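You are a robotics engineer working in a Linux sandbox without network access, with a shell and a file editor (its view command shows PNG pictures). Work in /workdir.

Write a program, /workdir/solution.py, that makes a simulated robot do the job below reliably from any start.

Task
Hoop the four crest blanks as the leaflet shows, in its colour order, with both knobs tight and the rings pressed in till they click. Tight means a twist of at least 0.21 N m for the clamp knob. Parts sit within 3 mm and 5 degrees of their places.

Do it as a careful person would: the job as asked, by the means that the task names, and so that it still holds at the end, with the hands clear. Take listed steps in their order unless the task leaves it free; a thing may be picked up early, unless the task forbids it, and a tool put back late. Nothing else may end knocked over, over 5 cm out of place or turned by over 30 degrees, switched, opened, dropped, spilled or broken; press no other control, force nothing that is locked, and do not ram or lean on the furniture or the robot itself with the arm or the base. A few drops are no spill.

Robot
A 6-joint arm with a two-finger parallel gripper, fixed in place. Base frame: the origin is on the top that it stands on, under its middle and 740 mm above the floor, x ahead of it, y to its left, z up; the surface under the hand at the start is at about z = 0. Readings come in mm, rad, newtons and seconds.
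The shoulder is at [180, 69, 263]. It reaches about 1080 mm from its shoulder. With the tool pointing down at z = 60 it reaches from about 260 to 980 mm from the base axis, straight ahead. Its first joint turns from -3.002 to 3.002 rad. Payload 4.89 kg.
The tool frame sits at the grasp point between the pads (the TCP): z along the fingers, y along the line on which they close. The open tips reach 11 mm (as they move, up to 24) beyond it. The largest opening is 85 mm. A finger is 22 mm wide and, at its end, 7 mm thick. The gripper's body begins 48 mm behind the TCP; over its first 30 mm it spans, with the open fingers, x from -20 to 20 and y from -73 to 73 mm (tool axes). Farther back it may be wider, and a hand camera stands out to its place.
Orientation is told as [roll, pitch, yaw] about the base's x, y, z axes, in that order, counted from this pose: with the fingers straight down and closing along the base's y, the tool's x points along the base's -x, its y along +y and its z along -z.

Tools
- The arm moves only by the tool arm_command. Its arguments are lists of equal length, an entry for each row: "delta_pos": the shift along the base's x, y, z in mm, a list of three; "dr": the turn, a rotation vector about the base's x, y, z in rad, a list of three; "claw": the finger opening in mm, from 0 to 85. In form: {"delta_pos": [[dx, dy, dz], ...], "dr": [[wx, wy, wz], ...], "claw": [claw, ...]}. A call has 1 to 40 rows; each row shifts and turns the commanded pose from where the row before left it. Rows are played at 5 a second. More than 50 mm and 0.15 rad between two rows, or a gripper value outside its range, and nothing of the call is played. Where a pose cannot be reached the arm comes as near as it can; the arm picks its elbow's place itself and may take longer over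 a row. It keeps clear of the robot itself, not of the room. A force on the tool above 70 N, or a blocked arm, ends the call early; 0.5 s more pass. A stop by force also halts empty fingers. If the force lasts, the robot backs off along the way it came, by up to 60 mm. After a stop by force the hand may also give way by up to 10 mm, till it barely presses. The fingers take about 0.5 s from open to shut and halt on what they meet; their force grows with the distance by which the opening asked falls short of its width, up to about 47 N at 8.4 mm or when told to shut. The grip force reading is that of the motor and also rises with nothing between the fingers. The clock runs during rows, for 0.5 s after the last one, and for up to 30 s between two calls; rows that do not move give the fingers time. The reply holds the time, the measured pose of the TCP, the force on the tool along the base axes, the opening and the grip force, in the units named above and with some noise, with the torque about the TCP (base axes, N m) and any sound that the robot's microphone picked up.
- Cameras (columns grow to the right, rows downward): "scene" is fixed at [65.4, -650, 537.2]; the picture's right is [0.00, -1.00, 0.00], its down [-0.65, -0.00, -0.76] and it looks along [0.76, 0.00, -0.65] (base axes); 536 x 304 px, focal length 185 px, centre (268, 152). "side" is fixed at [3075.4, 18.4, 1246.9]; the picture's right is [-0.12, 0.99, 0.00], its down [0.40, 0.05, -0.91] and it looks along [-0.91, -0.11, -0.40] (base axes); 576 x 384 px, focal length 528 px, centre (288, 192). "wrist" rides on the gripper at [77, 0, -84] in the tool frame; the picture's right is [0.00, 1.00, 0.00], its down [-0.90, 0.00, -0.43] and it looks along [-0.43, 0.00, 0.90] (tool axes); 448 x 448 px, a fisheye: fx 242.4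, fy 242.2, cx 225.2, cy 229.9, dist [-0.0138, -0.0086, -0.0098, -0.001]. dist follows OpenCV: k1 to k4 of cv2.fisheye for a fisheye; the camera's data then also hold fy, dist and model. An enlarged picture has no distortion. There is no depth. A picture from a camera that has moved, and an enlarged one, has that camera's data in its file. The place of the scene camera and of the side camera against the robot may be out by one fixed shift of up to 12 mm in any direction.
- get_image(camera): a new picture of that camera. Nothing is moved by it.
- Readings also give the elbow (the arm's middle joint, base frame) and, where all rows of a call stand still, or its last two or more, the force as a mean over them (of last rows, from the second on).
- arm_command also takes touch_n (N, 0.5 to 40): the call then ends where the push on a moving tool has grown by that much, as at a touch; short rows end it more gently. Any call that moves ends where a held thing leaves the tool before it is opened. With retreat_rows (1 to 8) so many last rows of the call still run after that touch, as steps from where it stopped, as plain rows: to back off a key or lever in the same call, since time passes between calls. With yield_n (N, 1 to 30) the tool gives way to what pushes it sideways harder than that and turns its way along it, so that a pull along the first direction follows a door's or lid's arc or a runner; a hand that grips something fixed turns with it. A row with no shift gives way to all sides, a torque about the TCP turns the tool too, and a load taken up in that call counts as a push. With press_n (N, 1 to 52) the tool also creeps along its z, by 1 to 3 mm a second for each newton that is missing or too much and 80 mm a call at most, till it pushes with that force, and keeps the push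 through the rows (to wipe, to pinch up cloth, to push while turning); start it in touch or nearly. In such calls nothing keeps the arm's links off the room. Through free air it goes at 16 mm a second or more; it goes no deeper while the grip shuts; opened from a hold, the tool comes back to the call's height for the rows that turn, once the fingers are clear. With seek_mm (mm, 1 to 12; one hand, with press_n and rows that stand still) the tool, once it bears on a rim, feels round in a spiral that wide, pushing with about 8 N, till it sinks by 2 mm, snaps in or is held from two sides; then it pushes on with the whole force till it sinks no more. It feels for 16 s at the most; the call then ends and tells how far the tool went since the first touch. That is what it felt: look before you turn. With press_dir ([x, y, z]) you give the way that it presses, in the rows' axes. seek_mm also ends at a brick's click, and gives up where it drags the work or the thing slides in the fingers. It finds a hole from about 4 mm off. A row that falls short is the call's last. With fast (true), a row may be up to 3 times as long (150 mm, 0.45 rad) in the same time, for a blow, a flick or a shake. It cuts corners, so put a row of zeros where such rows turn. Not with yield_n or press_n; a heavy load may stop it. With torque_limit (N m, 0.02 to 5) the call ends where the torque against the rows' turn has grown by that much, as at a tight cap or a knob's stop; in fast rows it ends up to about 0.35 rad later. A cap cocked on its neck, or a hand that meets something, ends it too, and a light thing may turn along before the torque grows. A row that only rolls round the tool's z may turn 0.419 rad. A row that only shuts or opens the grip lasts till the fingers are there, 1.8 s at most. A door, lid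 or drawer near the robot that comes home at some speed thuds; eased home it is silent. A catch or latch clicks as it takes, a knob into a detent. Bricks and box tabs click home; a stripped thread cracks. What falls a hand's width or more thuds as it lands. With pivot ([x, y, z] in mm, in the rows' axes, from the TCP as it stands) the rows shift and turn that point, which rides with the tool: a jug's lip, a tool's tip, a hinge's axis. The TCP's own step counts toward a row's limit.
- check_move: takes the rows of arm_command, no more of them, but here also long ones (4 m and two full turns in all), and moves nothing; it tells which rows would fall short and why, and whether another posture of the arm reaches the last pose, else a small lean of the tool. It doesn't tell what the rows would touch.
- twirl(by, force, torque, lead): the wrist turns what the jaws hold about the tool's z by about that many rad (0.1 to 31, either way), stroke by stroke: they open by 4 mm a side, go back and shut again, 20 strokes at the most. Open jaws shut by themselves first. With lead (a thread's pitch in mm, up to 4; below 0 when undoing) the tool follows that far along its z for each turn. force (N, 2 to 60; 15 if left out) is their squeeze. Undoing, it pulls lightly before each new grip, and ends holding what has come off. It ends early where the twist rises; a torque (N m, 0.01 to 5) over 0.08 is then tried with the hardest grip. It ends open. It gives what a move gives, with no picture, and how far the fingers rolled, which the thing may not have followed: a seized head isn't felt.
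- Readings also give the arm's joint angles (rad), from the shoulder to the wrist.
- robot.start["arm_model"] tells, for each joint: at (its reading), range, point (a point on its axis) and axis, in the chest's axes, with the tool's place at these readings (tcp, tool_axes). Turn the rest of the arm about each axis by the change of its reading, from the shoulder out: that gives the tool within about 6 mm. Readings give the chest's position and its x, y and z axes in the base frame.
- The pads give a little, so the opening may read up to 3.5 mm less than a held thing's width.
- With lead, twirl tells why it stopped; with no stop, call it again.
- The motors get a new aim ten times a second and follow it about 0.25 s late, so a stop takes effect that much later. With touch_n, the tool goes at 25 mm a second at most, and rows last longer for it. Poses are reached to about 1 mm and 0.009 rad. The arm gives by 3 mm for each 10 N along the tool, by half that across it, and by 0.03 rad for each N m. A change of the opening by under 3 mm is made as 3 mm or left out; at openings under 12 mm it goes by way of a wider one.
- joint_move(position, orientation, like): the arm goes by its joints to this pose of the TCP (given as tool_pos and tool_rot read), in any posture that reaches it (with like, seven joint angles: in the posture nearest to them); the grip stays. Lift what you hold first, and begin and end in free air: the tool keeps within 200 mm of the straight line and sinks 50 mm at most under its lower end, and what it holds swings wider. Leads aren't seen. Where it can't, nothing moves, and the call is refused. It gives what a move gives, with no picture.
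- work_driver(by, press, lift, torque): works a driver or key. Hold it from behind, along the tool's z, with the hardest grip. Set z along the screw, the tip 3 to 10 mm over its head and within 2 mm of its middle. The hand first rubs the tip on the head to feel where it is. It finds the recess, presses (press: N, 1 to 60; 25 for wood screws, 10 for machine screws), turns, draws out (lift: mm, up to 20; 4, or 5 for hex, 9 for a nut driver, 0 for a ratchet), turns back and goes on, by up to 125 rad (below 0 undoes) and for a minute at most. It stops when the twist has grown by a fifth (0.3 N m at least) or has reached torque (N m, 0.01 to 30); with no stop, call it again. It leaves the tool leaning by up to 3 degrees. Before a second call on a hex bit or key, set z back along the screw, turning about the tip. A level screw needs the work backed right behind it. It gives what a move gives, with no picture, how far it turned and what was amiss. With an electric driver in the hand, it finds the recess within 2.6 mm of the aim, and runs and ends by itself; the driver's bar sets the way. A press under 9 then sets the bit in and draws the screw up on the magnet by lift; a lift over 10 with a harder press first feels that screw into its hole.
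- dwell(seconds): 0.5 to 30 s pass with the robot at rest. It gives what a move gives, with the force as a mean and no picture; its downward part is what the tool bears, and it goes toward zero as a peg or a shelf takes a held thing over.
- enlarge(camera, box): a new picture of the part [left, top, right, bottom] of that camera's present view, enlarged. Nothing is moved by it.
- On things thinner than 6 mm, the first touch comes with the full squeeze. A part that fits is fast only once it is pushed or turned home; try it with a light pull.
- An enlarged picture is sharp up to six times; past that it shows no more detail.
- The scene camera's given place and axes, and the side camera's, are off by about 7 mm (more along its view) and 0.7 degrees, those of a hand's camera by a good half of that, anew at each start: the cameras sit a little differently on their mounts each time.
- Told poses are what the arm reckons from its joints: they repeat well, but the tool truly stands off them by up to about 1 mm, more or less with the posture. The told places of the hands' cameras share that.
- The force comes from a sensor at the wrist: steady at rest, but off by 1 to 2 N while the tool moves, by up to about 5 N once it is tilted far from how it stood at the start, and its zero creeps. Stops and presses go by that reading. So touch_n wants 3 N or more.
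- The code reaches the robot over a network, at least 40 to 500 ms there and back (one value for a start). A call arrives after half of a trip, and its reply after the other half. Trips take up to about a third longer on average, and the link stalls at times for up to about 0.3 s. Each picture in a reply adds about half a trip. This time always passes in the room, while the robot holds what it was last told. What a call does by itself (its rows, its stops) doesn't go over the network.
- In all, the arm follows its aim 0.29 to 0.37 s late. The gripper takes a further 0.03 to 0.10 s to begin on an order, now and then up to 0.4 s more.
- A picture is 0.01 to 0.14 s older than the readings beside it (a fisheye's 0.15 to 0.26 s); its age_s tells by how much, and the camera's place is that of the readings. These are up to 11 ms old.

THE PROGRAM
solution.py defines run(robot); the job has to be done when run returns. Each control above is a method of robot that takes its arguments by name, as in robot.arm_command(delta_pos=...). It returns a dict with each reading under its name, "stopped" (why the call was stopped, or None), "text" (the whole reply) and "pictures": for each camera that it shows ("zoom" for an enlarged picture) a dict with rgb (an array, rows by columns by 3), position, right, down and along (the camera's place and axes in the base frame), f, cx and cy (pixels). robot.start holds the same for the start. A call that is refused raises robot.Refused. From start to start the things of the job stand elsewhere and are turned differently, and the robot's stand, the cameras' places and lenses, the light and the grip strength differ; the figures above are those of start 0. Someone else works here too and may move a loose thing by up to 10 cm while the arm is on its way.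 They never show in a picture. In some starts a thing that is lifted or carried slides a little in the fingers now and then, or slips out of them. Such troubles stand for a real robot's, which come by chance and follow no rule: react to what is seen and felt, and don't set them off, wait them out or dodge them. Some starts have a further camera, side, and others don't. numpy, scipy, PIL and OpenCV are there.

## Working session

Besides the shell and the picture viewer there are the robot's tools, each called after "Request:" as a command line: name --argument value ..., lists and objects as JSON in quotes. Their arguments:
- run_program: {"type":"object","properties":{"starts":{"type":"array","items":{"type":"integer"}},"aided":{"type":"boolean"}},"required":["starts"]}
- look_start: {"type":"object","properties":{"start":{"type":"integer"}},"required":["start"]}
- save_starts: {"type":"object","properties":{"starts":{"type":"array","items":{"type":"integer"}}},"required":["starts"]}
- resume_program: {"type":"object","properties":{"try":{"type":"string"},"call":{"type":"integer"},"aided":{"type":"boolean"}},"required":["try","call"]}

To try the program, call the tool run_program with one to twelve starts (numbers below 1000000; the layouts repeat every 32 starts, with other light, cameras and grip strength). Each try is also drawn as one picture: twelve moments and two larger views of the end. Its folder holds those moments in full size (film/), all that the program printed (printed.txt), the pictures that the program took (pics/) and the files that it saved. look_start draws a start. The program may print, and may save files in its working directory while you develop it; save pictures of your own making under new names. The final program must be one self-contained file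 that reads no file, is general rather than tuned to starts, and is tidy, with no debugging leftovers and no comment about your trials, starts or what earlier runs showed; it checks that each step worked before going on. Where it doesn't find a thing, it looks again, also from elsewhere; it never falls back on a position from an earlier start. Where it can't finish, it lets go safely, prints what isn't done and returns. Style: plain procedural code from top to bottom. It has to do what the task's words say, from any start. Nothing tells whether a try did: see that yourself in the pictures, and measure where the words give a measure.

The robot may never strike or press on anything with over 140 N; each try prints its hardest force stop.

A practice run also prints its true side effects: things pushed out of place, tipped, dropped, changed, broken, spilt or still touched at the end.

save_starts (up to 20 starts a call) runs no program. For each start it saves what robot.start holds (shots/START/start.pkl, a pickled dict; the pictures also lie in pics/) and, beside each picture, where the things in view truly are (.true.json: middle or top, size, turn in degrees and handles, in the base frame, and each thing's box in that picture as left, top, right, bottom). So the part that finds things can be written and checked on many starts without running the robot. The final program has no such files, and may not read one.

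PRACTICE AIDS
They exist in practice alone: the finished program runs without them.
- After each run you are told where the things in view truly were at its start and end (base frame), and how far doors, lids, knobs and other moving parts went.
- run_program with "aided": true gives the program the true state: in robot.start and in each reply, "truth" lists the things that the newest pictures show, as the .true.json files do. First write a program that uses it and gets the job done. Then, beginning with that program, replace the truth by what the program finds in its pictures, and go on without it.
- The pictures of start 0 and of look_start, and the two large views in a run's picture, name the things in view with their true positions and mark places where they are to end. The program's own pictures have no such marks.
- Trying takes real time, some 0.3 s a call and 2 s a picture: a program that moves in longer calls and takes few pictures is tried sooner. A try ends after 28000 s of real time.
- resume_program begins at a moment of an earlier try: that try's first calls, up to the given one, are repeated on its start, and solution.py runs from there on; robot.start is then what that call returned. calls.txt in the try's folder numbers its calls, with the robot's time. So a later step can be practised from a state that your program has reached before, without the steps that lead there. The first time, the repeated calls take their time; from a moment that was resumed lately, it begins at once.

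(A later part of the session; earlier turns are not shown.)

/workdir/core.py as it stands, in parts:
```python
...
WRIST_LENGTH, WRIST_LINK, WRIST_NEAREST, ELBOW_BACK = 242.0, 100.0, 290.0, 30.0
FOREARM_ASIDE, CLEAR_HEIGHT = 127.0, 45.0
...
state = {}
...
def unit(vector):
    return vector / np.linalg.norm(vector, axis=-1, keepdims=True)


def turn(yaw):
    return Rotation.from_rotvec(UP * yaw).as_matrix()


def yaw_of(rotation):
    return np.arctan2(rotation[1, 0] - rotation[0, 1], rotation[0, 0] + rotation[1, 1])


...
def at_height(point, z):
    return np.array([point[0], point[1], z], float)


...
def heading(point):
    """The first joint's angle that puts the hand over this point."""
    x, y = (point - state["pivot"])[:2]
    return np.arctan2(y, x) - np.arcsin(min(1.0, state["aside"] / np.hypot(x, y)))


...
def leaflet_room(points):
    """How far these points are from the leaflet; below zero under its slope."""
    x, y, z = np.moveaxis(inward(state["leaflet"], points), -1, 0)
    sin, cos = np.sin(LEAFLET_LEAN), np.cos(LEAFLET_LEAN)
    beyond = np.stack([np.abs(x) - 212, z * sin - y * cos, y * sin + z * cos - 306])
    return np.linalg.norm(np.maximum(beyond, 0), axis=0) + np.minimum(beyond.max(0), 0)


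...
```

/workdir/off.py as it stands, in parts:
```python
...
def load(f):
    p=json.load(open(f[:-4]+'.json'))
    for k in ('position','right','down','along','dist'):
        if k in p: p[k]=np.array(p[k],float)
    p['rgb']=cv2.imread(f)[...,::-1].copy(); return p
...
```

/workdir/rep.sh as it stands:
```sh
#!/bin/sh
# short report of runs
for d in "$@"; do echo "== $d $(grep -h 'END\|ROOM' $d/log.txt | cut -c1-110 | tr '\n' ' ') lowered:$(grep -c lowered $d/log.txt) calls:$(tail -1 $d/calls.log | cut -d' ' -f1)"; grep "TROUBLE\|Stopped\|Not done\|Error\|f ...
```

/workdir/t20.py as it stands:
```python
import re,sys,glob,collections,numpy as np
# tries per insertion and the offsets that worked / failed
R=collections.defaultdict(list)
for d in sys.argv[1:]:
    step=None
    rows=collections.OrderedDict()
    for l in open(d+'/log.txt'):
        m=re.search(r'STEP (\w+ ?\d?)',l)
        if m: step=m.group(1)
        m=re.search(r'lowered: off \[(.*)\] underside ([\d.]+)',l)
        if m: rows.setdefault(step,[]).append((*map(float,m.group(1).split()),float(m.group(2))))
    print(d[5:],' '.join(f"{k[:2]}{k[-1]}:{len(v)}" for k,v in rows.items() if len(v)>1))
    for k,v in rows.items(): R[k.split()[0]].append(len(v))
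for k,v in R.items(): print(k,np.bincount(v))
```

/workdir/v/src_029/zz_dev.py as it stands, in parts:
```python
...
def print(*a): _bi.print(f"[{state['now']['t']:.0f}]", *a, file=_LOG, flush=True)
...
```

View /workdir/runs/030_start66/film.png

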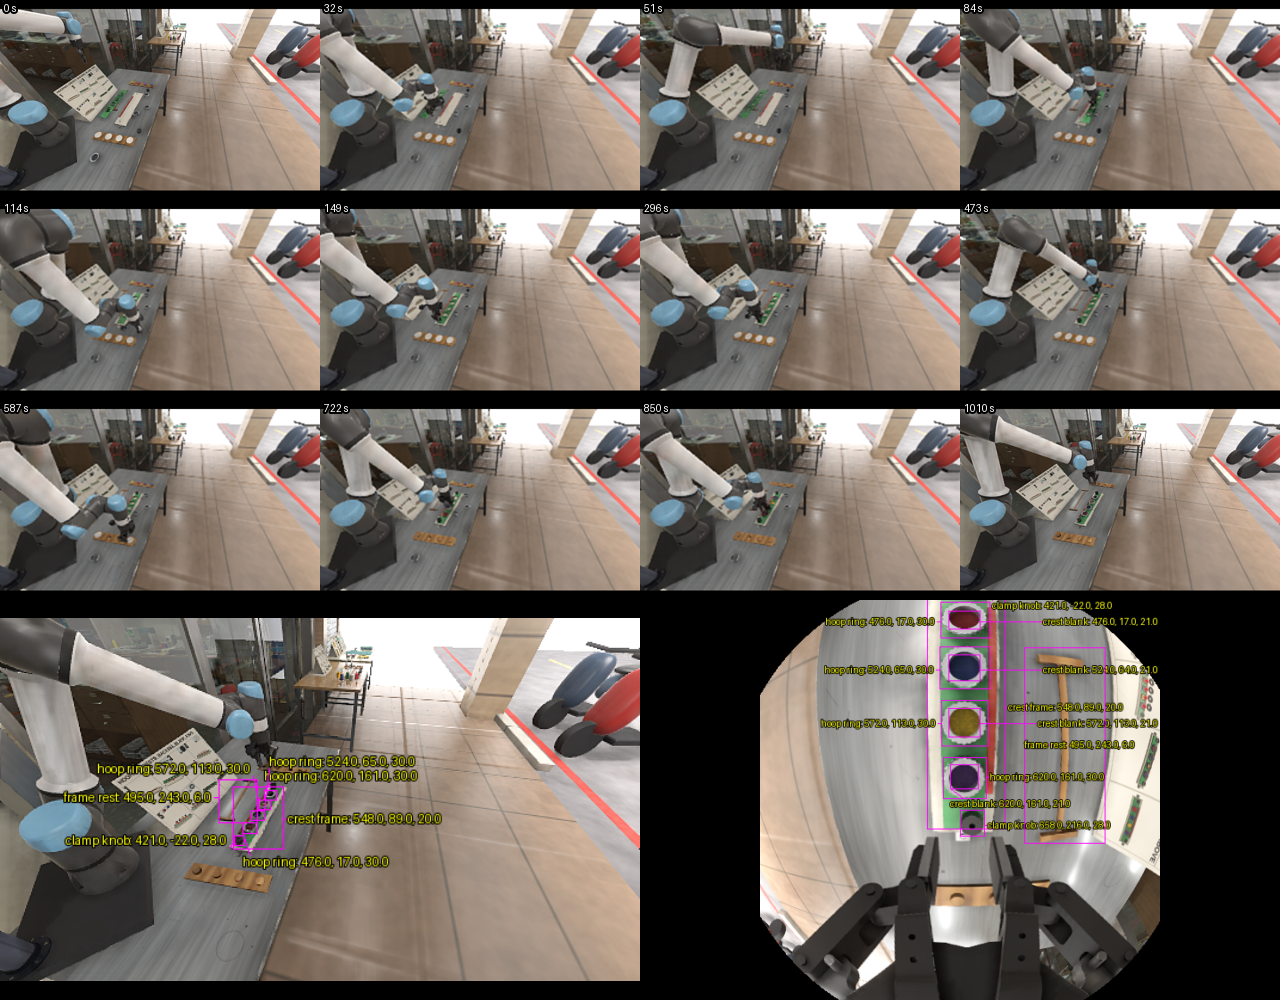

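```bash
cd /workdir && cat > t40.py <<'E'
import pickle,sys,re,numpy as np,core
from core import *
np.set_printoptions(suppress=True,precision=0,linewidth=200)
d=pickle.load(open(sys.argv[1]+'/dump.pkl','rb')); state.update(d['state'])
print('leaflet',state['leaflet'][1],np.degrees(yaw_of(state['leaflet'][0])),'pivot',state['pivot'],state['aside'],state['links'],state['shoulder'])
def parts(position, rotation):
    wrist = position + WRIST_LENGTH * rotation[:, 2]
    aside = turn(heading(wrist))[:, 1]
    knuckle = wrist - WRIST_LINK * unit(np.cross(aside, rotation[:, 2]))
    shoulder = at_height(state["pivot"], state["shoulder"]) + state["aside"] * aside
    (upper, fore), span = state["links"], np.linalg.norm(knuckle - shoulder)
    bend = np.arccos(min(1.0, (upper ** 2 + span ** 2 - fore ** 2) / (2 * upper * span)))
    elbow = shoulder + upper * Rotation.from_rotvec(-bend * aside).apply(unit(knuckle - shoulder))
    chain = np.c_[[shoulder + 24 * aside, shoulder, elbow, elbow - FOREARM_ASIDE * aside, knuckle - (FOREARM_ASIDE + 20) * aside,
                   knuckle, wrist, position + 100 * rotation[:, 2]], [55, 50, 52, 45, 40, 40, 40, 40]]
    balls = np.linspace(chain[:-1], chain[1:], 20)
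    return (leaflet_room(balls[..., :3]) - balls[..., 3]).min(0)
for a in np.radians(np.arange(-60,61,10)):
    for r in (400,600):
        p=state['pivot']*[1,1,0]+[r*np.cos(a),r*np.sin(a),70]
        print(round(np.degrees(a)),r,p,parts(p,np.eye(3)),end='   ')
    print()
print([ (t['name'],t.get('centre'),t.get('size')) for t in d['truth0'] if 'leaflet' in t['name']])
E
python3 t40.py runs/030_start66; grep -h ROOM runs/02[01]_*/log.txt runs/030*/log.txt | cut -c1-100
```

```text
leaflet [388. 251.   0.] 46.559514002699665 pivot [60.  0.  0.] 133.90202822044515 [np.float64(424.99003818441355), np.float64(391.98777897014287)] 263.1
-60 400 [ 260. -346.   70.] [115. 118. 457. 415. 400. 400. 435.]   -60 600 [ 360. -520.   70.] [ 99. 104. 487. 508. 571. 571. 602.]   
-50 400 [ 317. -306.   70.] [ 90.  97. 444. 405. 376. 376. 404.]   -50 600 [ 446. -460.   70.] [ 74.  83. 469. 496. 542. 542. 565.]   
-40 400 [ 366. -257.   70.] [ 66.  76. 430. 392. 350. 350. 372.]   -40 600 [ 520. -386.   70.] [ 50.  64. 450. 482. 512. 512. 530.]   
-30 400 [ 406. -200.   70.] [ 43.  57. 416. 372. 322. 322. 339.]   -30 600 [ 580. -300.   70.] [ 28.  46. 429. 466. 481. 481. 497.]   
-20 400 [ 436. -137.   70.] [ 21.  41. 403. 349. 294. 294. 308.]   -20 600 [ 624. -205.   70.] [  9.  34. 408. 446. 451. 451. 465.]   
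-10 400 [454. -69.  70.] [  5.  31. 390. 324. 264. 264. 277.]   -10 600 [ 651. -104.   70.] [ -0.  28. 386. 423. 412. 412. 422.]   
0 400 [460.   0.  70.] [  0.  29. 379. 297. 232. 232. 240.]   0 600 [660.   0.  70.] [  5.  32. 364. 398. 362. 362. 366.]   
10 400 [454.  69.  70.] [ 10.  35. 370. 269. 194. 194. 195.]   10 600 [651. 104.  70.] [ 21.  37. 343. 370. 303. 303. 298.]   
20 400 [436. 137.  70.] [ 28.  47. 362. 240. 152. 152. 143.]   20 600 [624. 205.  70.] [ 42.  48. 324. 334. 237. 237. 221.]   
30 400 [406. 200.  70.] [ 49.  65. 358. 210. 107. 107.  87.]   30 600 [580. 300.  70.] [ 65.  61. 310. 276. 165. 165. 136.]   
40 400 [366. 257.  70.] [ 74.  85. 356. 175.  61.  61.  28.]   40 600 [520. 386.  70.] [ 91.  78. 301. 210.  90.  90.  48.]   
50 400 [317. 306.  70.] [100. 106. 356. 137.  19.  19. -32.]   50 600 [446. 460.  70.] [118.  98. 299. 140.  19.  19. -43.]   
60 400 [260. 346.  70.] [127. 128. 360.  96.   7.   7. -92.]   60 600 [360. 520.  70.] [145. 119. 301.  67.   7.  26. -76.]   
[('hooping leaflet', [306.0, 315.0, 133.0], [420.0, 193.0, 265.0])]
[1197] ROOM [(393, 52), (392, 62), (395, 66), (43, 68), (390, 70), (317, 73)]
[937] ROOM [(271, 42), (270, 52), (209, 52), (273, 56), (268, 61), (208, 61)]
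[898] ROOM [(35, 22), (34, 33), (37, 37), (155, 56), (38, 61), (61, 63)]
[943] ROOM [(86, 45), (85, 47), (83, 49), (88, 49), (21, 51), (173, 51)]
[1005] ROOM [(55, 39), (386, 41), (54, 49), (57, 50), (385, 51), (52, 61)]
[907] ROOM [(96, 73), (95, 77), (260, 77), (93, 82), (98, 83), (259, 87)]
[1033] ROOM [(95, 45), (94, 47), (93, 49), (90, 49), (97, 49), (21, 51)]
[1195] ROOM [(87, 57), (297, 57), (69, 57), (94, 57), (88, 57), (65, 57)]
[912] ROOM [(219, 68), (37, 70), (218, 78), (36, 81), (221, 82), (39, 83)]
[1010] ROOM [(134, 0), (143, 0), (190, 0), (155, 0), (58, 0), (183, 0)]
[1411] ROOM [(1, 45), (3, 110), (45, 124), (524, 125), (523, 130), (526, 131)]
[976] ROOM [(62, 24), (37, 30), (61, 34), (64, 35), (36, 40), (39, 45)]
[1045] ROOM [(289, 19), (199, 20), (3, 24), (313, 25), (198, 35), (312, 38)]
[954] ROOM [(37, 17), (184, 26), (36, 29), (39, 31), (183, 36), (186, 41)]
```

Request:
run_program --starts '[71,72,73,74,75,76,77,79]' --aided true

```text
start 71: the program ran to its end; ended at 952 s after 422 calls; force stops 0; side effects: none; picture: runs/034_start71/film.png
truly, at the start (base frame, mm): crest frame middle [563.0, -170.0, 20.0], turned 174.0 degrees; backing disc middle [166.0, -404.0, 20.0], turned -19.0 degrees; crest blank middle [800.0, -258.0, 21.0], turned 0.0 degrees; backing disc middle [190.0, -333.0, 20.0], turned -19.0 degrees; crest blank middle [800.0, -408.0, 21.0], turned 0.0 degrees; backing disc middle [214.0, -262.0, 20.0], turned -19.0 degrees; crest blank middle [800.0, -183.0, 21.0], turned 0.0 degrees; backing disc middle [238.0, -191.0, 20.0], turned -19.0 degrees; crest blank middle [800.0, -333.0, 21.0], turned 0.0 degrees; clamp knob middle [323.0, -373.0, 11.0], turned 105.0 degrees; clamp knob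 middle [918.0, -211.0, 11.0], turned -76.0 degrees; hoop ring middle [434.0, -346.0, 7.0], turned -97.0 degrees; hoop ring middle [545.0, -446.0, 7.0], turned 118.0 degrees; hoop ring middle [556.0, -350.0, 7.0], turned -178.0 degrees; hoop ring middle [694.0, -346.0, 7.0], turned 173.0 degrees; hooping leaflet middle [477.0, 1.0, 133.0], turned -1.0 degrees
truly, at the end (base frame, mm): crest frame middle [500.0, -275.0, 20.0], turned 0.0 degrees; backing disc middle [603.0, -275.0, 18.0], turned 75.0 degrees; crest blank middle [398.0, -275.0, 21.0], turned -151.0 degrees; backing disc middle [535.0, -275.0, 18.0], turned 20.0 degrees; crest blank middle [466.0, -276.0, 21.0], turned 38.0 degrees; backing disc middle [466.0, -275.0, 18.0], turned 153.0 degrees; crest blank middle [534.0, -276.0, 21.0], turned 24.0 degrees; backing disc middle [398.0, -275.0, 18.0], turned 111.0 degrees; crest blank middle [602.0, -276.0, 21.0], turned 34.0 degrees; clamp knob middle [332.0, -263.0, 28.0], turned -117.0 degrees; clamp knob middle [668.0, -263.0, 28.0], turned -60.0 degrees; hoop ring middle [398.0, -275.0, 30.0], turned 176.0 degrees; hoop ring middle [534.0, -275.0, 30.0], turned 172.0 degrees; hoop ring middle [466.0, -275.0, 30.0], turned -104.0 degrees; hoop ring middle [602.0, -276.0, 30.0], turned -148.0 degrees; frame rest middle [526.0, -154.0, 6.0], turned 2.0 degrees

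start 72: the program ran to its end; ended at 1032 s after 429 calls; force stops 0; side effects: none; picture: runs/034_start72/film.png
truly, at the start (base frame, mm): crest frame middle [608.0, -181.0, 20.0], turned 5.0 degrees; backing disc middle [250.0, -425.0, 20.0], turned -1.0 degrees; crest blank middle [861.0, -277.0, 21.0], turned -2.0 degrees; backing disc middle [251.0, -350.0, 20.0], turned -1.0 degrees; crest blank middle [856.0, -427.0, 21.0], turned -2.0 degrees; backing disc middle [252.0, -275.0, 20.0], turned -1.0 degrees; crest blank middle [863.0, -202.0, 21.0], turned -2.0 degrees; backing disc middle [253.0, -200.0, 20.0], turned -1.0 degrees; crest blank middle [859.0, -352.0, 21.0], turned -2.0 degrees; clamp knob middle [111.0, -301.0, 11.0], turned -43.0 degrees; clamp knob middle [958.0, -263.0, 11.0], turned -65.0 degrees; hoop ring middle [460.0, -388.0, 7.0], turned -95.0 degrees; hoop ring middle [336.0, -446.0, 7.0], turned -90.0 degrees; hoop ring middle [540.0, -355.0, 7.0], turned 34.0 degrees; hoop ring middle [746.0, -398.0, 7.0], turned 55.0 degrees; backing board middle [251.0, -312.0, 10.0], turned -1.0 degrees
truly, at the end (base frame, mm): crest frame middle [550.0, -275.0, 20.0], turned 0.0 degrees; backing disc middle [652.0, -275.0, 18.0], turned 81.0 degrees; crest blank middle [448.0, -276.0, 21.0], turned 26.0 degrees; crest blank middle [515.0, -275.0, 21.0], turned 35.0 degrees; crest blank middle [584.0, -275.0, 21.0], turned 22.0 degrees; crest blank middle [652.0, -275.0, 21.0], turned 30.0 degrees; clamp knob middle [382.0, -263.0, 28.0], turned 17.0 degrees; clamp knob middle [718.0, -263.0, 28.0], turned -60.0 degrees; hoop ring middle [448.0, -275.0, 30.0], turned -36.0 degrees; hoop ring middle [652.0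, -274.0, 30.0], turned -16.0 degrees; hoop ring middle [516.0, -275.0, 30.0], turned 100.0 degrees; hoop ring middle [584.0, -275.0, 30.0], turned 94.0 degrees; frame rest middle [608.0, -181.0, 6.0], turned 5.0 degrees; blank board middle [860.0, -315.0, 10.0], turned -2.0 degrees; hooping leaflet middle [656.0, 21.0, 133.0], turned -2.0 degrees; backing board middle [251.0, -312.0, 10.0], turned -1.0 degrees

start 73: the program ran to its end; ended at 961 s after 414 calls; force stops 0; side effects: none; picture: runs/034_start73/film.png
truly, at the start (base frame, mm): crest frame middle [620.0, 227.0, 20.0], turned 20.0 degrees; backing disc middle [853.0, 449.0, 20.0], turned -175.0 degrees; crest blank middle [211.0, 303.0, 21.0], turned -173.0 degrees; backing disc middle [860.0, 374.0, 20.0], turned -175.0 degrees; crest blank middle [192.0, 452.0, 21.0], turned -173.0 degrees; backing disc middle [866.0, 299.0, 20.0], turned -175.0 degrees; crest blank middle [220.0, 228.0, 21.0], turned -173.0 degrees; backing disc middle [873.0, 225.0, 20.0], turned -175.0 degrees; crest blank middle [201.0, 377.0, 21.0], turned -173.0 degrees; clamp knob middle [666.0, 420.0, 11.0], turned -19.0 degrees; clamp knob middle [401.0, 479.0, 11.0], turned 35.0 degrees; hoop ring middle [514.0, 423.0, 7.0], turned 140.0 degrees; hoop ring middle [308.0, 456.0, 7.0], turned -43.0 degrees; hoop ring middle [625.0, 156.0, 7.0], turned 103.0 degrees; hoop ring middle [392.0, 407.0, 7.0], turned -2.0 degrees; hooping leaflet middle [662.0, -21.0, 133.0], turned 177.0 degrees
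truly, at the end (base frame, mm): crest frame middle [551.0, 325.0, 20.0], turned 180.0 degrees; crest blank middle [653.0, 325.0, 21.0], turned 146.0 degrees; crest blank middle [585.0, 324.0, 21.0], turned 130.0 degrees; crest blank middle [517.0, 324.0, 21.0], turned 161.0 degrees; backing disc middle [449.0, 324.0, 18.0], turned 178.0 degrees; crest blank middle [448.0, 325.0, 21.0], turned 137.0 degrees; clamp knob middle [718.0, 313.0, 28.0], turned -5.0 degrees; clamp knob middle [382.0, 313.0, 28.0], turned 32.0 degrees; hoop ring middle [653.0, 325.0, 30.0], turned 110.0 degrees; hoop ring middle [449.0, 325.0, 30.0], turned -90.0 degrees; hoop ring middle [585.0, 325.0, 30.0], turned 143.0 degrees; hoop ring middle [517.0, 325.0, 30.0], turned -64.0 degrees; frame rest middle [658.0, 242.0, 6.0], turned -176.0 degrees; blank board middle [206.0, 340.0, 10.0], turned -173.0 degrees; hooping leaflet middle [662.0, -21.0, 133.0], turned 177.0 degrees

start 74: the program ran to its end; ended at 1133 s after 419 calls; force stops 0; side effects: none; picture: runs/034_start74/film.png
truly, at the start (base frame, mm): crest frame middle [584.0, -88.0, 16.0], turned 178.0 degrees; backing disc middle [302.0, -276.0, 20.0], turned -1.0 degrees; crest blank middle [857.0, -195.0, 21.0], turned 12.0 degrees; backing disc middle [303.0, -201.0, 20.0], turned -1.0 degrees; crest blank middle [889.0, -341.0, 21.0], turned 12.0 degrees; backing disc middle [304.0, -126.0, 20.0], turned -1.0 degrees; crest blank middle [841.0, -121.0, 21.0], turned 12.0 degrees; backing disc middle [305.0, -51.0, 20.0], turned -1.0 degrees; crest blank middle [873.0, -268.0, 21.0], turned 12.0 degrees; clamp knob middle [245.0, -350.0, 11.0], turned 13.0 degrees; clamp knob middle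 [523.0, -417.0, 11.0], turned -131.0 degrees; hoop ring middle [470.0, -328.0, 7.0], turned -17.0 degrees; hoop ring middle [751.0, -314.0, 7.0], turned -57.0 degrees; hoop ring middle [749.0, -398.0, 7.0], turned 2.0 degrees; hoop ring middle [617.0, -317.0, 7.0], turned 5.0 degrees; backing board middle [304.0, -164.0, 10.0], turned -1.0 degrees
truly, at the end (base frame, mm): crest frame middle [549.0, -225.0, 20.0], turned 0.0 degrees; crest blank middle [447.0, -223.0, 21.0], turned 36.0 degrees; crest blank middle [515.0, -225.0, 21.0], turned 44.0 degrees; crest blank middle [583.0, -224.0, 21.0], turned 32.0 degrees; backing disc middle [651.0, -226.0, 18.0], turned 45.0 degrees; crest blank middle [651.0, -226.0, 21.0], turned 39.0 degrees; clamp knob middle [382.0, -213.0, 28.0], turned 76.0 degrees; clamp knob middle [718.0, -213.0, 28.0], turned -80.0 degrees; hoop ring middle [447.0, -224.0, 30.0], turned 36.0 degrees; hoop ring middle [583.0, -225.0, 30.0], turned -22.0 degrees; hoop ring middle [651.0, -225.0, 30.0], turned 41.0 degrees; hoop ring middle [515.0, -225.0, 30.0], turned 48.0 degrees; frame rest middle [524.0, -122.0, 6.0], turned -1.0 degrees; blank board middle [865.0, -231.0, 10.0], turned 12.0 degrees; hooping leaflet middle [643.0, 84.0, 133.0], turned -5.0 degrees; backing board middle [304.0, -164.0, 10.0], turned -1.0 degrees

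start 75: the program ran to its end; ended at 968 s after 403 calls; force stops 0; side effects: none; picture: runs/034_start75/film.png
truly, at the start (base frame, mm): crest frame middle [510.0, -179.0, 20.0], turned 7.0 degrees; backing disc middle [183.0, -427.0, 20.0], turned -4.0 degrees; crest blank middle [811.0, -145.0, 21.0], turned 24.0 degrees; backing disc middle [188.0, -352.0, 20.0], turned -4.0 degrees; crest blank middle [871.0, -283.0, 21.0], turned 24.0 degrees; backing disc middle [193.0, -277.0, 20.0], turned -4.0 degrees; crest blank middle [781.0, -77.0, 21.0], turned 24.0 degrees; backing disc middle [198.0, -202.0, 20.0], turned -4.0 degrees; crest blank middle [841.0, -214.0, 21.0], turned 24.0 degrees; clamp knob middle [571.0, -340.0, 11.0], turned 99.0 degrees; clamp knob middle [807.0, -440.0, 11.0], turned -164.0 degrees; hoop ring middle [285.0, -352.0, 7.0], turned -176.0 degrees; hoop ring middle [404.0, -396.0, 7.0], turned -93.0 degrees; hoop ring middle [488.0, -369.0, 7.0], turned 43.0 degrees; hoop ring middle [687.0, -392.0, 7.0], turned -74.0 degrees; frame rest middle [510.0, -179.0, 6.0], turned 7.0 degrees
truly, at the end (base frame, mm): crest frame middle [501.0, -275.0, 20.0], turned 0.0 degrees; crest blank middle [399.0, -276.0, 21.0], turned 45.0 degrees; crest blank middle [467.0, -276.0, 21.0], turned 52.0 degrees; crest blank middle [535.0, -275.0, 21.0], turned 7.0 degrees; crest blank middle [603.0, -274.0, 21.0], turned 47.0 degrees; clamp knob middle [332.0, -263.0, 28.0], turned 152.0 degrees; clamp knob middle [668.0, -263.0, 28.0], turned -146.0 degrees; hoop ring middle [603.0, -274.0, 30.0], turned -104.0 degrees; hoop ring middle [399.0, -275.0, 30.0], turned -30.0 degrees; hoop ring middle [467.0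, -275.0, 30.0], turned 97.0 degrees; hoop ring middle [535.0, -275.0, 30.0], turned -33.0 degrees; frame rest middle [510.0, -179.0, 6.0], turned 7.0 degrees; blank board middle [826.0, -180.0, 10.0], turned 24.0 degrees; hooping leaflet middle [475.0, 28.0, 133.0], turned -12.0 degrees

start 76: the program ran to its end; ended at 939 s after 446 calls; force stops 0; side effects: none; picture: runs/034_start76/film.png
truly, at the start (base frame, mm): crest frame middle [202.0, -549.0, 20.0], turned -95.0 degrees; backing disc middle [335.0, -872.0, 20.0], turned 96.0 degrees; crest blank middle [278.0, -268.0, 21.0], turned 91.0 degrees; backing disc middle [260.0, -880.0, 20.0], turned 96.0 degrees; crest blank middle [428.0, -266.0, 21.0], turned 91.0 degrees; backing disc middle [186.0, -887.0, 20.0], turned 96.0 degrees; crest blank middle [203.0, -270.0, 21.0], turned 91.0 degrees; backing disc middle [111.0, -895.0, 20.0], turned 96.0 degrees; crest blank middle [353.0, -267.0, 21.0], turned 91.0 degrees; clamp knob middle [444.0, -654.0, 11.0], turned 179.0 degrees; clamp knob middle [275.0, -154.0, 11.0], turned -7.0 degrees; hoop ring middle [464.0, -870.0, 7.0], turned 77.0 degrees; hoop ring middle [412.0, -554.0, 7.0], turned 175.0 degrees; hoop ring middle [486.0, -745.0, 7.0], turned -64.0 degrees; hoop ring middle [479.0, -388.0, 7.0], turned -132.0 degrees; hooping leaflet middle [-3.0, -458.0, 133.0], turned 81.0 degrees
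truly, at the end (base frame, mm): crest frame middle [324.0, -549.0, 20.0], turned 90.0 degrees; backing disc middle [324.0, -651.0, 18.0], turned 88.0 degrees; crest blank middle [325.0, -651.0, 21.0], turned 75.0 degrees; backing disc middle [325.0, -584.0, 18.0], turned 91.0 degrees; crest blank middle [325.0, -583.0, 21.0], turned 54.0 degrees; backing disc middle [324.0, -515.0, 18.0], turned 96.0 degrees; crest blank middle [324.0, -515.0, 21.0], turned 89.0 degrees; backing disc middle [325.0, -447.0, 18.0], turned 100.0 degrees; crest blank middle [325.0, -447.0, 21.0], turned 64.0 degrees; clamp knob middle [313.0, -718.0, 28.0], turned -166.0 degrees; clamp knob middle [313.0, -382.0, 28.0], turned -5.0 degrees; hoop ring middle [324.0, -447.0, 30.0], turned 59.0 degrees; hoop ring middle [324.0, -651.0, 30.0], turned 120.0 degrees; hoop ring middle [324.0, -583.0, 30.0], turned -84.0 degrees; hoop ring middle [324.0, -515.0, 30.0], turned -166.0 degrees; frame rest middle [228.0, -556.0, 6.0], turned 90.0 degrees

start 77: the program ran to its end; ended at 1046 s after 436 calls; force stops 0; side effects: none; picture: runs/034_start77/film.png
truly, at the start (base frame, mm): crest frame middle [281.0, -466.0, 17.0], turned 87.0 degrees; backing disc middle [529.0, -765.0, 20.0], turned 87.0 degrees; crest blank middle [344.0, -173.0, 21.0], turned 99.0 degrees; backing disc middle [455.0, -761.0, 20.0], turned 87.0 degrees; crest blank middle [492.0, -151.0, 21.0], turned 99.0 degrees; backing disc middle [380.0, -756.0, 20.0], turned 87.0 degrees; crest blank middle [270.0, -184.0, 21.0], turned 99.0 degrees; backing disc middle [305.0, -752.0, 20.0], turned 87.0 degrees; crest blank middle [418.0, -162.0, 21.0], turned 99.0 degrees; clamp knob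 middle [309.0, -861.0, 11.0], turned 126.0 degrees; clamp knob middle [559.0, -307.0, 11.0], turned -170.0 degrees; hoop ring middle [448.0, -582.0, 7.0], turned 102.0 degrees; hoop ring middle [502.0, -381.0, 7.0], turned -37.0 degrees; hoop ring middle [542.0, -533.0, 7.0], turned 61.0 degrees; hoop ring middle [461.0, -297.0, 7.0], turned -84.0 degrees; frame rest middle [272.0, -532.0, 6.0], turned 85.0 degrees
truly, at the end (base frame, mm): crest frame middle [375.0, -500.0, 20.0], turned 90.0 degrees; backing disc middle [374.0, -398.0, 18.0], turned 63.0 degrees; crest blank middle [376.0, -602.0, 21.0], turned 63.0 degrees; backing disc middle [374.0, -466.0, 18.0], turned 69.0 degrees; crest blank middle [375.0, -534.0, 21.0], turned 44.0 degrees; backing disc middle [375.0, -602.0, 18.0], turned 73.0 degrees; crest blank middle [375.0, -466.0, 21.0], turned 77.0 degrees; backing disc middle [375.0, -534.0, 18.0], turned 79.0 degrees; crest blank middle [375.0, -398.0, 21.0], turned 51.0 degrees; clamp knob middle [363.0, -668.0, 28.0], turned 151.0 degrees; clamp knob middle [363.0, -332.0, 28.0], turned -175.0 degrees; hoop ring middle [375.0, -602.0, 30.0], turned 19.0 degrees; hoop ring middle [375.0, -466.0, 30.0], turned -74.0 degrees; hoop ring middle [375.0, -534.0, 30.0], turned 30.0 degrees; hoop ring middle [374.0, -398.0, 30.0], turned -139.0 degrees; frame rest middle [272.0, -532.0, 6.0], turned 85.0 degrees

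start 79: the program ran to its end; ended at 947 s after 421 calls; force stops 0; side effects: none; picture: runs/034_start79/film.png
truly, at the start (base frame, mm): crest frame middle [614.0, -140.0, 20.0], turned -2.0 degrees; backing disc middle [182.0, -342.0, 20.0], turned -24.0 degrees; crest blank middle [882.0, -166.0, 21.0], turned 17.0 degrees; backing disc middle [212.0, -274.0, 20.0], turned -24.0 degrees; crest blank middle [927.0, -309.0, 21.0], turned 17.0 degrees; backing disc middle [243.0, -206.0, 20.0], turned -24.0 degrees; crest blank middle [860.0, -94.0, 21.0], turned 17.0 degrees; backing disc middle [274.0, -137.0, 20.0], turned -24.0 degrees; crest blank middle [904.0, -237.0, 21.0], turned 17.0 degrees; clamp knob middle [507.0, -43.0, 11.0], turned 147.0 degrees; clamp knob middle [673.0, -365.0, 11.0], turned 158.0 degrees; hoop ring middle [319.0, -42.0, 7.0], turned 120.0 degrees; hoop ring middle [573.0, -324.0, 7.0], turned 51.0 degrees; hoop ring middle [397.0, -325.0, 7.0], turned 0.0 degrees; hoop ring middle [750.0, -408.0, 7.0], turned 4.0 degrees; frame rest middle [614.0, -140.0, 6.0], turned -2.0 degrees
truly, at the end (base frame, mm): crest frame middle [550.0, -225.0, 20.0], turned 0.0 degrees; backing disc middle [652.0, -224.0, 18.0], turned 68.0 degrees; crest blank middle [448.0, -226.0, 21.0], turned 38.0 degrees; backing disc middle [584.0, -226.0, 18.0], turned 62.0 degrees; crest blank middle [516.0, -226.0, 21.0], turned 45.0 degrees; backing disc middle [516.0, -226.0, 18.0], turned 44.0 degrees; crest blank middle [584.0, -226.0, 21.0], turned 33.0 degrees; crest blank middle [652.0, -225.0, 21.0], turned 43.0 degrees; clamp knob middle [382.0, -213.0, 28.0], turned 136.0 degrees; clamp knob middle [718.0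, -213.0, 28.0], turned -177.0 degrees; hoop ring middle [652.0, -225.0, 30.0], turned 160.0 degrees; hoop ring middle [516.0, -225.0, 30.0], turned 96.0 degrees; hoop ring middle [448.0, -226.0, 30.0], turned 60.0 degrees; hoop ring middle [584.0, -225.0, 30.0], turned 44.0 degrees; frame rest middle [614.0, -140.0, 6.0], turned -2.0 degrees; blank board middle [893.0, -202.0, 10.0], turned 17.0 degrees
```

```bash
cd /workdir; ./rep.sh runs/034_*; python3 t20.py runs/034_*; cp -r src v/src_034; python3 - <<'E'
from PIL import Image
import glob
fs=sorted(glob.glob('/workdir/runs/034_*/film.png'))
W=Image.new('RGB',(1600,800))
for i,f in enumerate(fs):
    im=Image.open(f); W.paste(im.crop((760,600,1160,1000)),((i%4)*400,(i//4)*400))
W.save('/workdir/v/a.png')
E
```

```text
== runs/034_start71 [952] END [952] ROOM [(67, -1), (147, -1), (159, -1), (23, -1), (168, -1), (138, -1)]  lowered:18 calls:422
== runs/034_start72 [1032] END [1032] ROOM [(101, 64), (100, 67), (103, 68), (98, 73), (293, 76), (292, 86)]  lowered:19 calls:429
== runs/034_start73 [961] END [961] ROOM [(341, 29), (340, 39), (343, 40), (1, 53), (338, 53), (7, 70)]  lowered:17 calls:414
== runs/034_start74 [1132] END [1132] ROOM [(272, 51), (271, 61), (274, 66), (45, 67), (269, 69), (211, 76)]  lowered:17 calls:419
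== runs/034_start75 [968] END [968] ROOM [(266, 31), (180, 33), (19, 33), (380, 33), (159, 33), (309, 33)]  lowered:15 calls:403
== runs/034_start76 [939] END [939] ROOM [(275, 41), (274, 51), (214, 52), (277, 55), (272, 59), (1, 61)]  lowered:21 calls:446
== runs/034_start77 [1046] END [1046] ROOM [(37, 28), (36, 39), (39, 43), (164, 56), (61, 63), (40, 66)]  lowered:22 calls:436
== runs/034_start79 [947] END [947] ROOM [(61, 38), (398, 41), (60, 48), (63, 50), (397, 51), (400, 53)]  lowered:17 calls:421
034_start71 ba2:3 bl1:2
034_start72 ba3:3 ba4:3
034_start73 ba2:3
034_start74 bl3:3
034_start75 
034_start76 ba2:3 bl4:5
034_start77 ba1:3 ba2:3 ba4:3 bl4:2
034_start79 ba2:3
knob [ 0 16]
backing [ 0 23  0  9]
blank [ 0 28  2  1  0  1]
ring [ 0 32]
```

View /workdir/v/a.png

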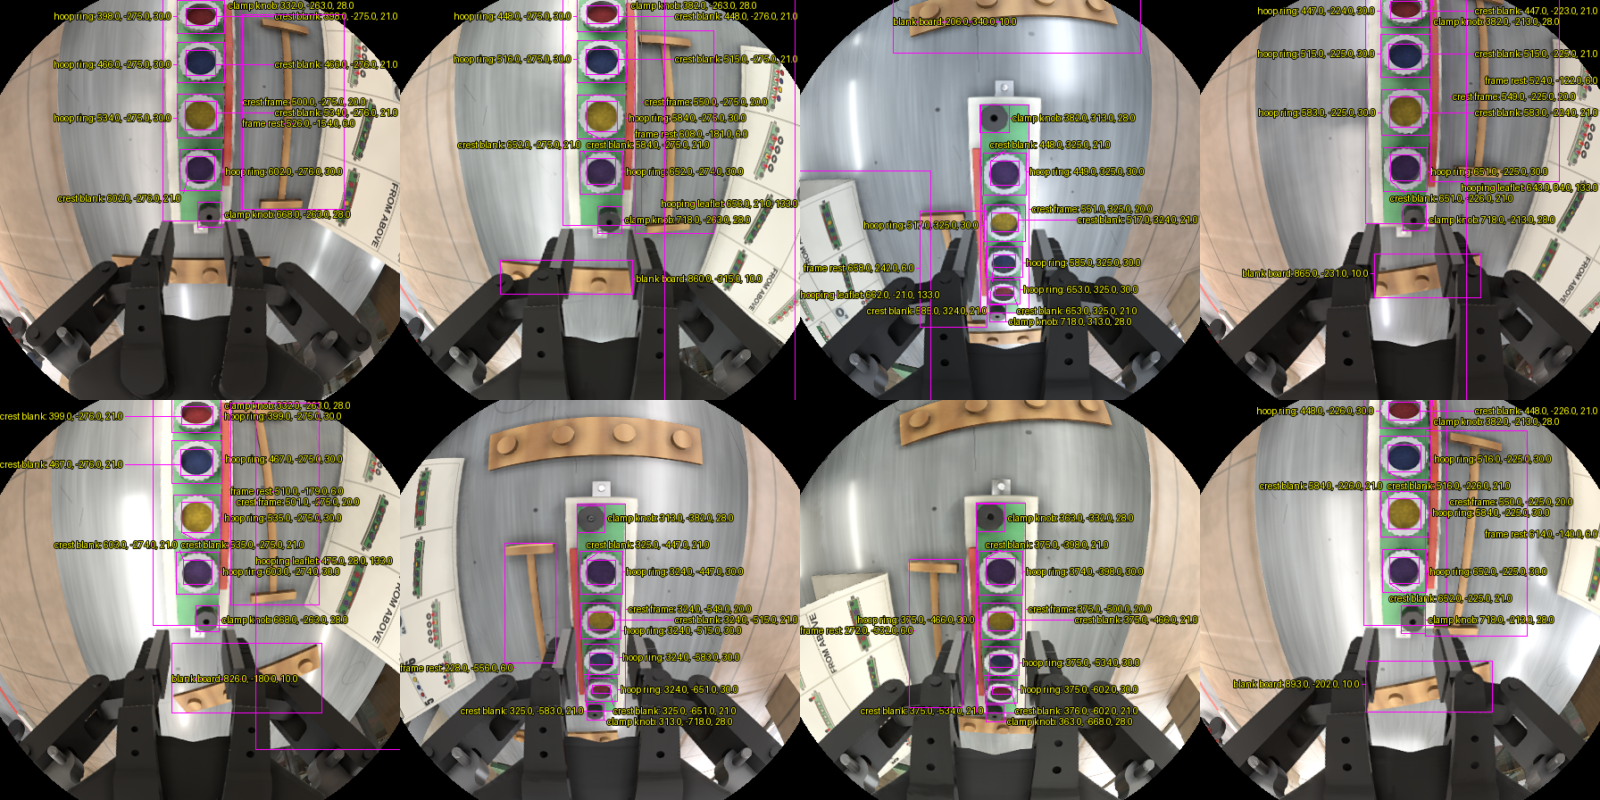

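```bash
cd /workdir && python3 t31.py backing runs/034_* | awk '$NF>1'; python3 t31.py blank runs/034_* | awk '$NF>1'; for s in 72 77; do awk '/STEP backing 1/,/STEP blank 1/' runs/034_start$s/log.txt | grep "STEP\|in hand\|lowered\|grip" | cut -c1-150; done
```

```text
034_start71 backing 2 lean -0.18 (-0.4,-0.9) (0.8,-0.3) (-0.7,-0.2)* 3
034_start72 backing 3 lean 0.03 (-0.1,-0.4) (1.1,0.1) (-0.3,-0.1)* 3
034_start72 backing 4 lean 0.02 (0.5,-0.6) (0.2,0.2) (-0.4,-0.3)* 3
034_start73 backing 2 lean 0.01 (0.7,-0.1) (0.9,0.4) (-0.1,0.3)* 3
034_start76 backing 2 lean -0.02 (0.4,0.8) (1.1,-0.1) (-0.4,-0.2)* 3
034_start77 backing 1 lean -0.03 (0.3,0.4) (0.6,-0.1) (-0.6,-0.2)* 3
034_start77 backing 2 lean -0.02 (0.1,0.1) (1.5,-0.3) (-0.7,0.4)* 3
034_start77 backing 4 lean -0.02 (0.1,-0.2) (0.6,-0.1) (-0.5,-0.3)* 3
034_start79 backing 2 lean -0.09 (0.1,-0.1) (1.2,0.2) (-0.8,-0.2)* 3
034_start71 blank 1 lean -0.02 (-0.2,0.3) (0.8,0.6)* 2
034_start74 blank 3 lean 0.01 (0.6,0.6) (0.9,-0.1) (-0.3,-0.4)* 3
034_start76 blank 4 lean -0.00 (-0.3,0.9) (0.7,-0.0) (-1.2,0.6) (0.3,0.3) (0.4,-0.5)* 5
034_start77 blank 4 lean -0.02 (0.3,0.3) (0.6,-0.0)* 2
[521] STEP backing 1 138
[532]   grip: touched False top up the fingers [0.1  0.39 2.28]
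[541]   in hand: moved [ 0.89 -0.45  0.63] axis [-0.   -0.01 -0.  ] TRUTH backing disc [ 0.39 -0.01  0.3 ] tilt 0
[550]   lowered: off [-0.21 -0.39] underside 21.02
[562] STEP backing 2 160
[573]   grip: touched False top up the fingers [0.32 0.2  2.38]
[582]   in hand: moved [ 0.32 -0.27  0.49] axis [-0.03 -0.03 -0.  ] TRUTH backing disc [-0.18 -0.14  0.09] tilt 1
[589]   lowered: off [-0.11  0.15] underside 21.02
[601] STEP backing 3 181
[611]   grip: touched False top up the fingers [0.17 0.3  2.48]
[618]   in hand: moved [ 0.1  -0.59  0.26] axis [-0.03 -0.01 -0.  ] TRUTH backing disc [-0.8  -0.53  0.1 ] tilt 1
[624]   lowered: off [-0.1  -0.41] underside 25.56
[626]   in hand: moved [-0.07  0.46 -0.02] axis [-0.03 -0.01 -0.  ] TRUTH backing disc [-0.3   0.33  0.17] tilt 1
[632]   lowered: off [0.43 0.14] underside 27.22
[634]   in hand: moved [0.27 0.15 0.19] axis [-0.03 -0.02 -0.  ] TRUTH backing disc [-0.4   0.34  0.18] tilt 1
[641]   lowered: off [ 0.41 -0.09] underside 20.94
[656] STEP backing 4 213
[665]   grip: touched False top up the fingers [0.25 0.24 2.48]
[673]   in hand: moved [ 0.2  -0.81  0.12] axis [-0.03 -0.01 -0.  ] TRUTH backing disc [-0.6  -0.78 -0.1 ] tilt 0
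[679]   lowered: off [ 0.53 -0.58] underside 26.21
[681]   in hand: moved [-0.23  0.7  -0.01] axis [-0.03 -0.01 -0.  ] TRUTH backing disc [-0.8   0.51  0.24] tilt 1
[687]   lowered: off [-0.51  0.2 ] underside 26.46
[689]   in hand: moved [ 0.77 -0.04 -0.02] axis [-0.02 -0.01 -0.  ] TRUTH backing disc [-0.36  0.34  0.34] tilt 1
[698]   lowered: off [ 0.32 -0.3 ] underside 20.54
[712] STEP blank 1 246
[503] STEP backing 1 127
[513]   grip: touched False top up the fingers [-0.26  0.24  2.48]
[519]   in hand: moved [-0.5  -0.66  0.97] axis [-0.03  0.04 -0.  ] TRUTH backing disc [-0.65 -0.83  0.7 ] tilt 2
[525]   lowered: off [ 0.38 -0.34] underside 28.59
[527]   in hand: moved [ 0.19 -0.24  0.02] axis [-0. -0. -0.] TRUTH backing disc [ 0.7   0.05 -0.18] tilt 2
[533]   lowered: off [-0.12  0.11] underside 28.5
[535]   in hand: moved [ 0.12  0.3  -0.38] axis [-0.01  0.   -0.  ] TRUTH backing disc [ 0.35  0.8  -0.09] tilt 2
[543]   lowered: off [-0.21 -0.14] underside 20.62
[555] STEP backing 2 158
[565]   grip: touched False top up the fingers [0.79 0.12 2.78]
[573]   in hand: moved [ 0.12 -0.55  0.02] axis [-0.04  0.02 -0.  ] TRUTH backing disc [ 0.06 -0.77  0.3 ] tilt 1
[579]   lowered: off [ 0.12 -0.06] underside 25.81
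[581]   in hand: moved [-0.22  0.15 -0.07] axis [-0.  0. -0.] TRUTH backing disc [-0.19  0.66 -0.01] tilt 2
[587]   lowered: off [-0.27 -0.75] underside 27.1
[589]   in hand: moved [ 0.24 -0.13  0.15] axis [-0.  0. -0.] TRUTH backing disc [-0.01  0.28  0.62] tilt 2
[598]   lowered: off [ 0.4  -0.01] underside 21.57
[610] STEP backing 3 192
[619]   grip: touched False top up the fingers [0.04 0.66 2.48]
[626]   in hand: moved [-0.22 -0.96  0.71] axis [-0.03  0.03 -0.  ] TRUTH backing disc [-0.43 -0.92  0.7 ] tilt 1
[634]   lowered: off [-0.37  0.17] underside 21.22
[646] STEP backing 4 211
[656]   grip: touched False top up the fingers [-0.22  0.53  2.28]
[665]   in hand: moved [-0.09 -0.84  0.57] axis [-0.03  0.02 -0.  ] TRUTH backing disc [-0.21 -1.06  0.49] tilt 1
[672]   lowered: off [-0.17 -0.06] underside 26.08
[674]   in hand: moved [ 0.22 -0.28 -0.04] axis [-0.04  0.02 -0.  ] TRUTH backing disc [-0.43  0.38 -0.38] tilt 1
[681]   lowered: off [-0.07  0.14] underside 27.15
[683]   in hand: moved [-0.39  0.28  0.53] axis [0.01 0.   0.  ] TRUTH backing disc [-0.47  0.8   0.43] tilt 2
[692]   lowered: off [-0.33 -0.22] underside 21.38
[704] STEP blank 1 246
```

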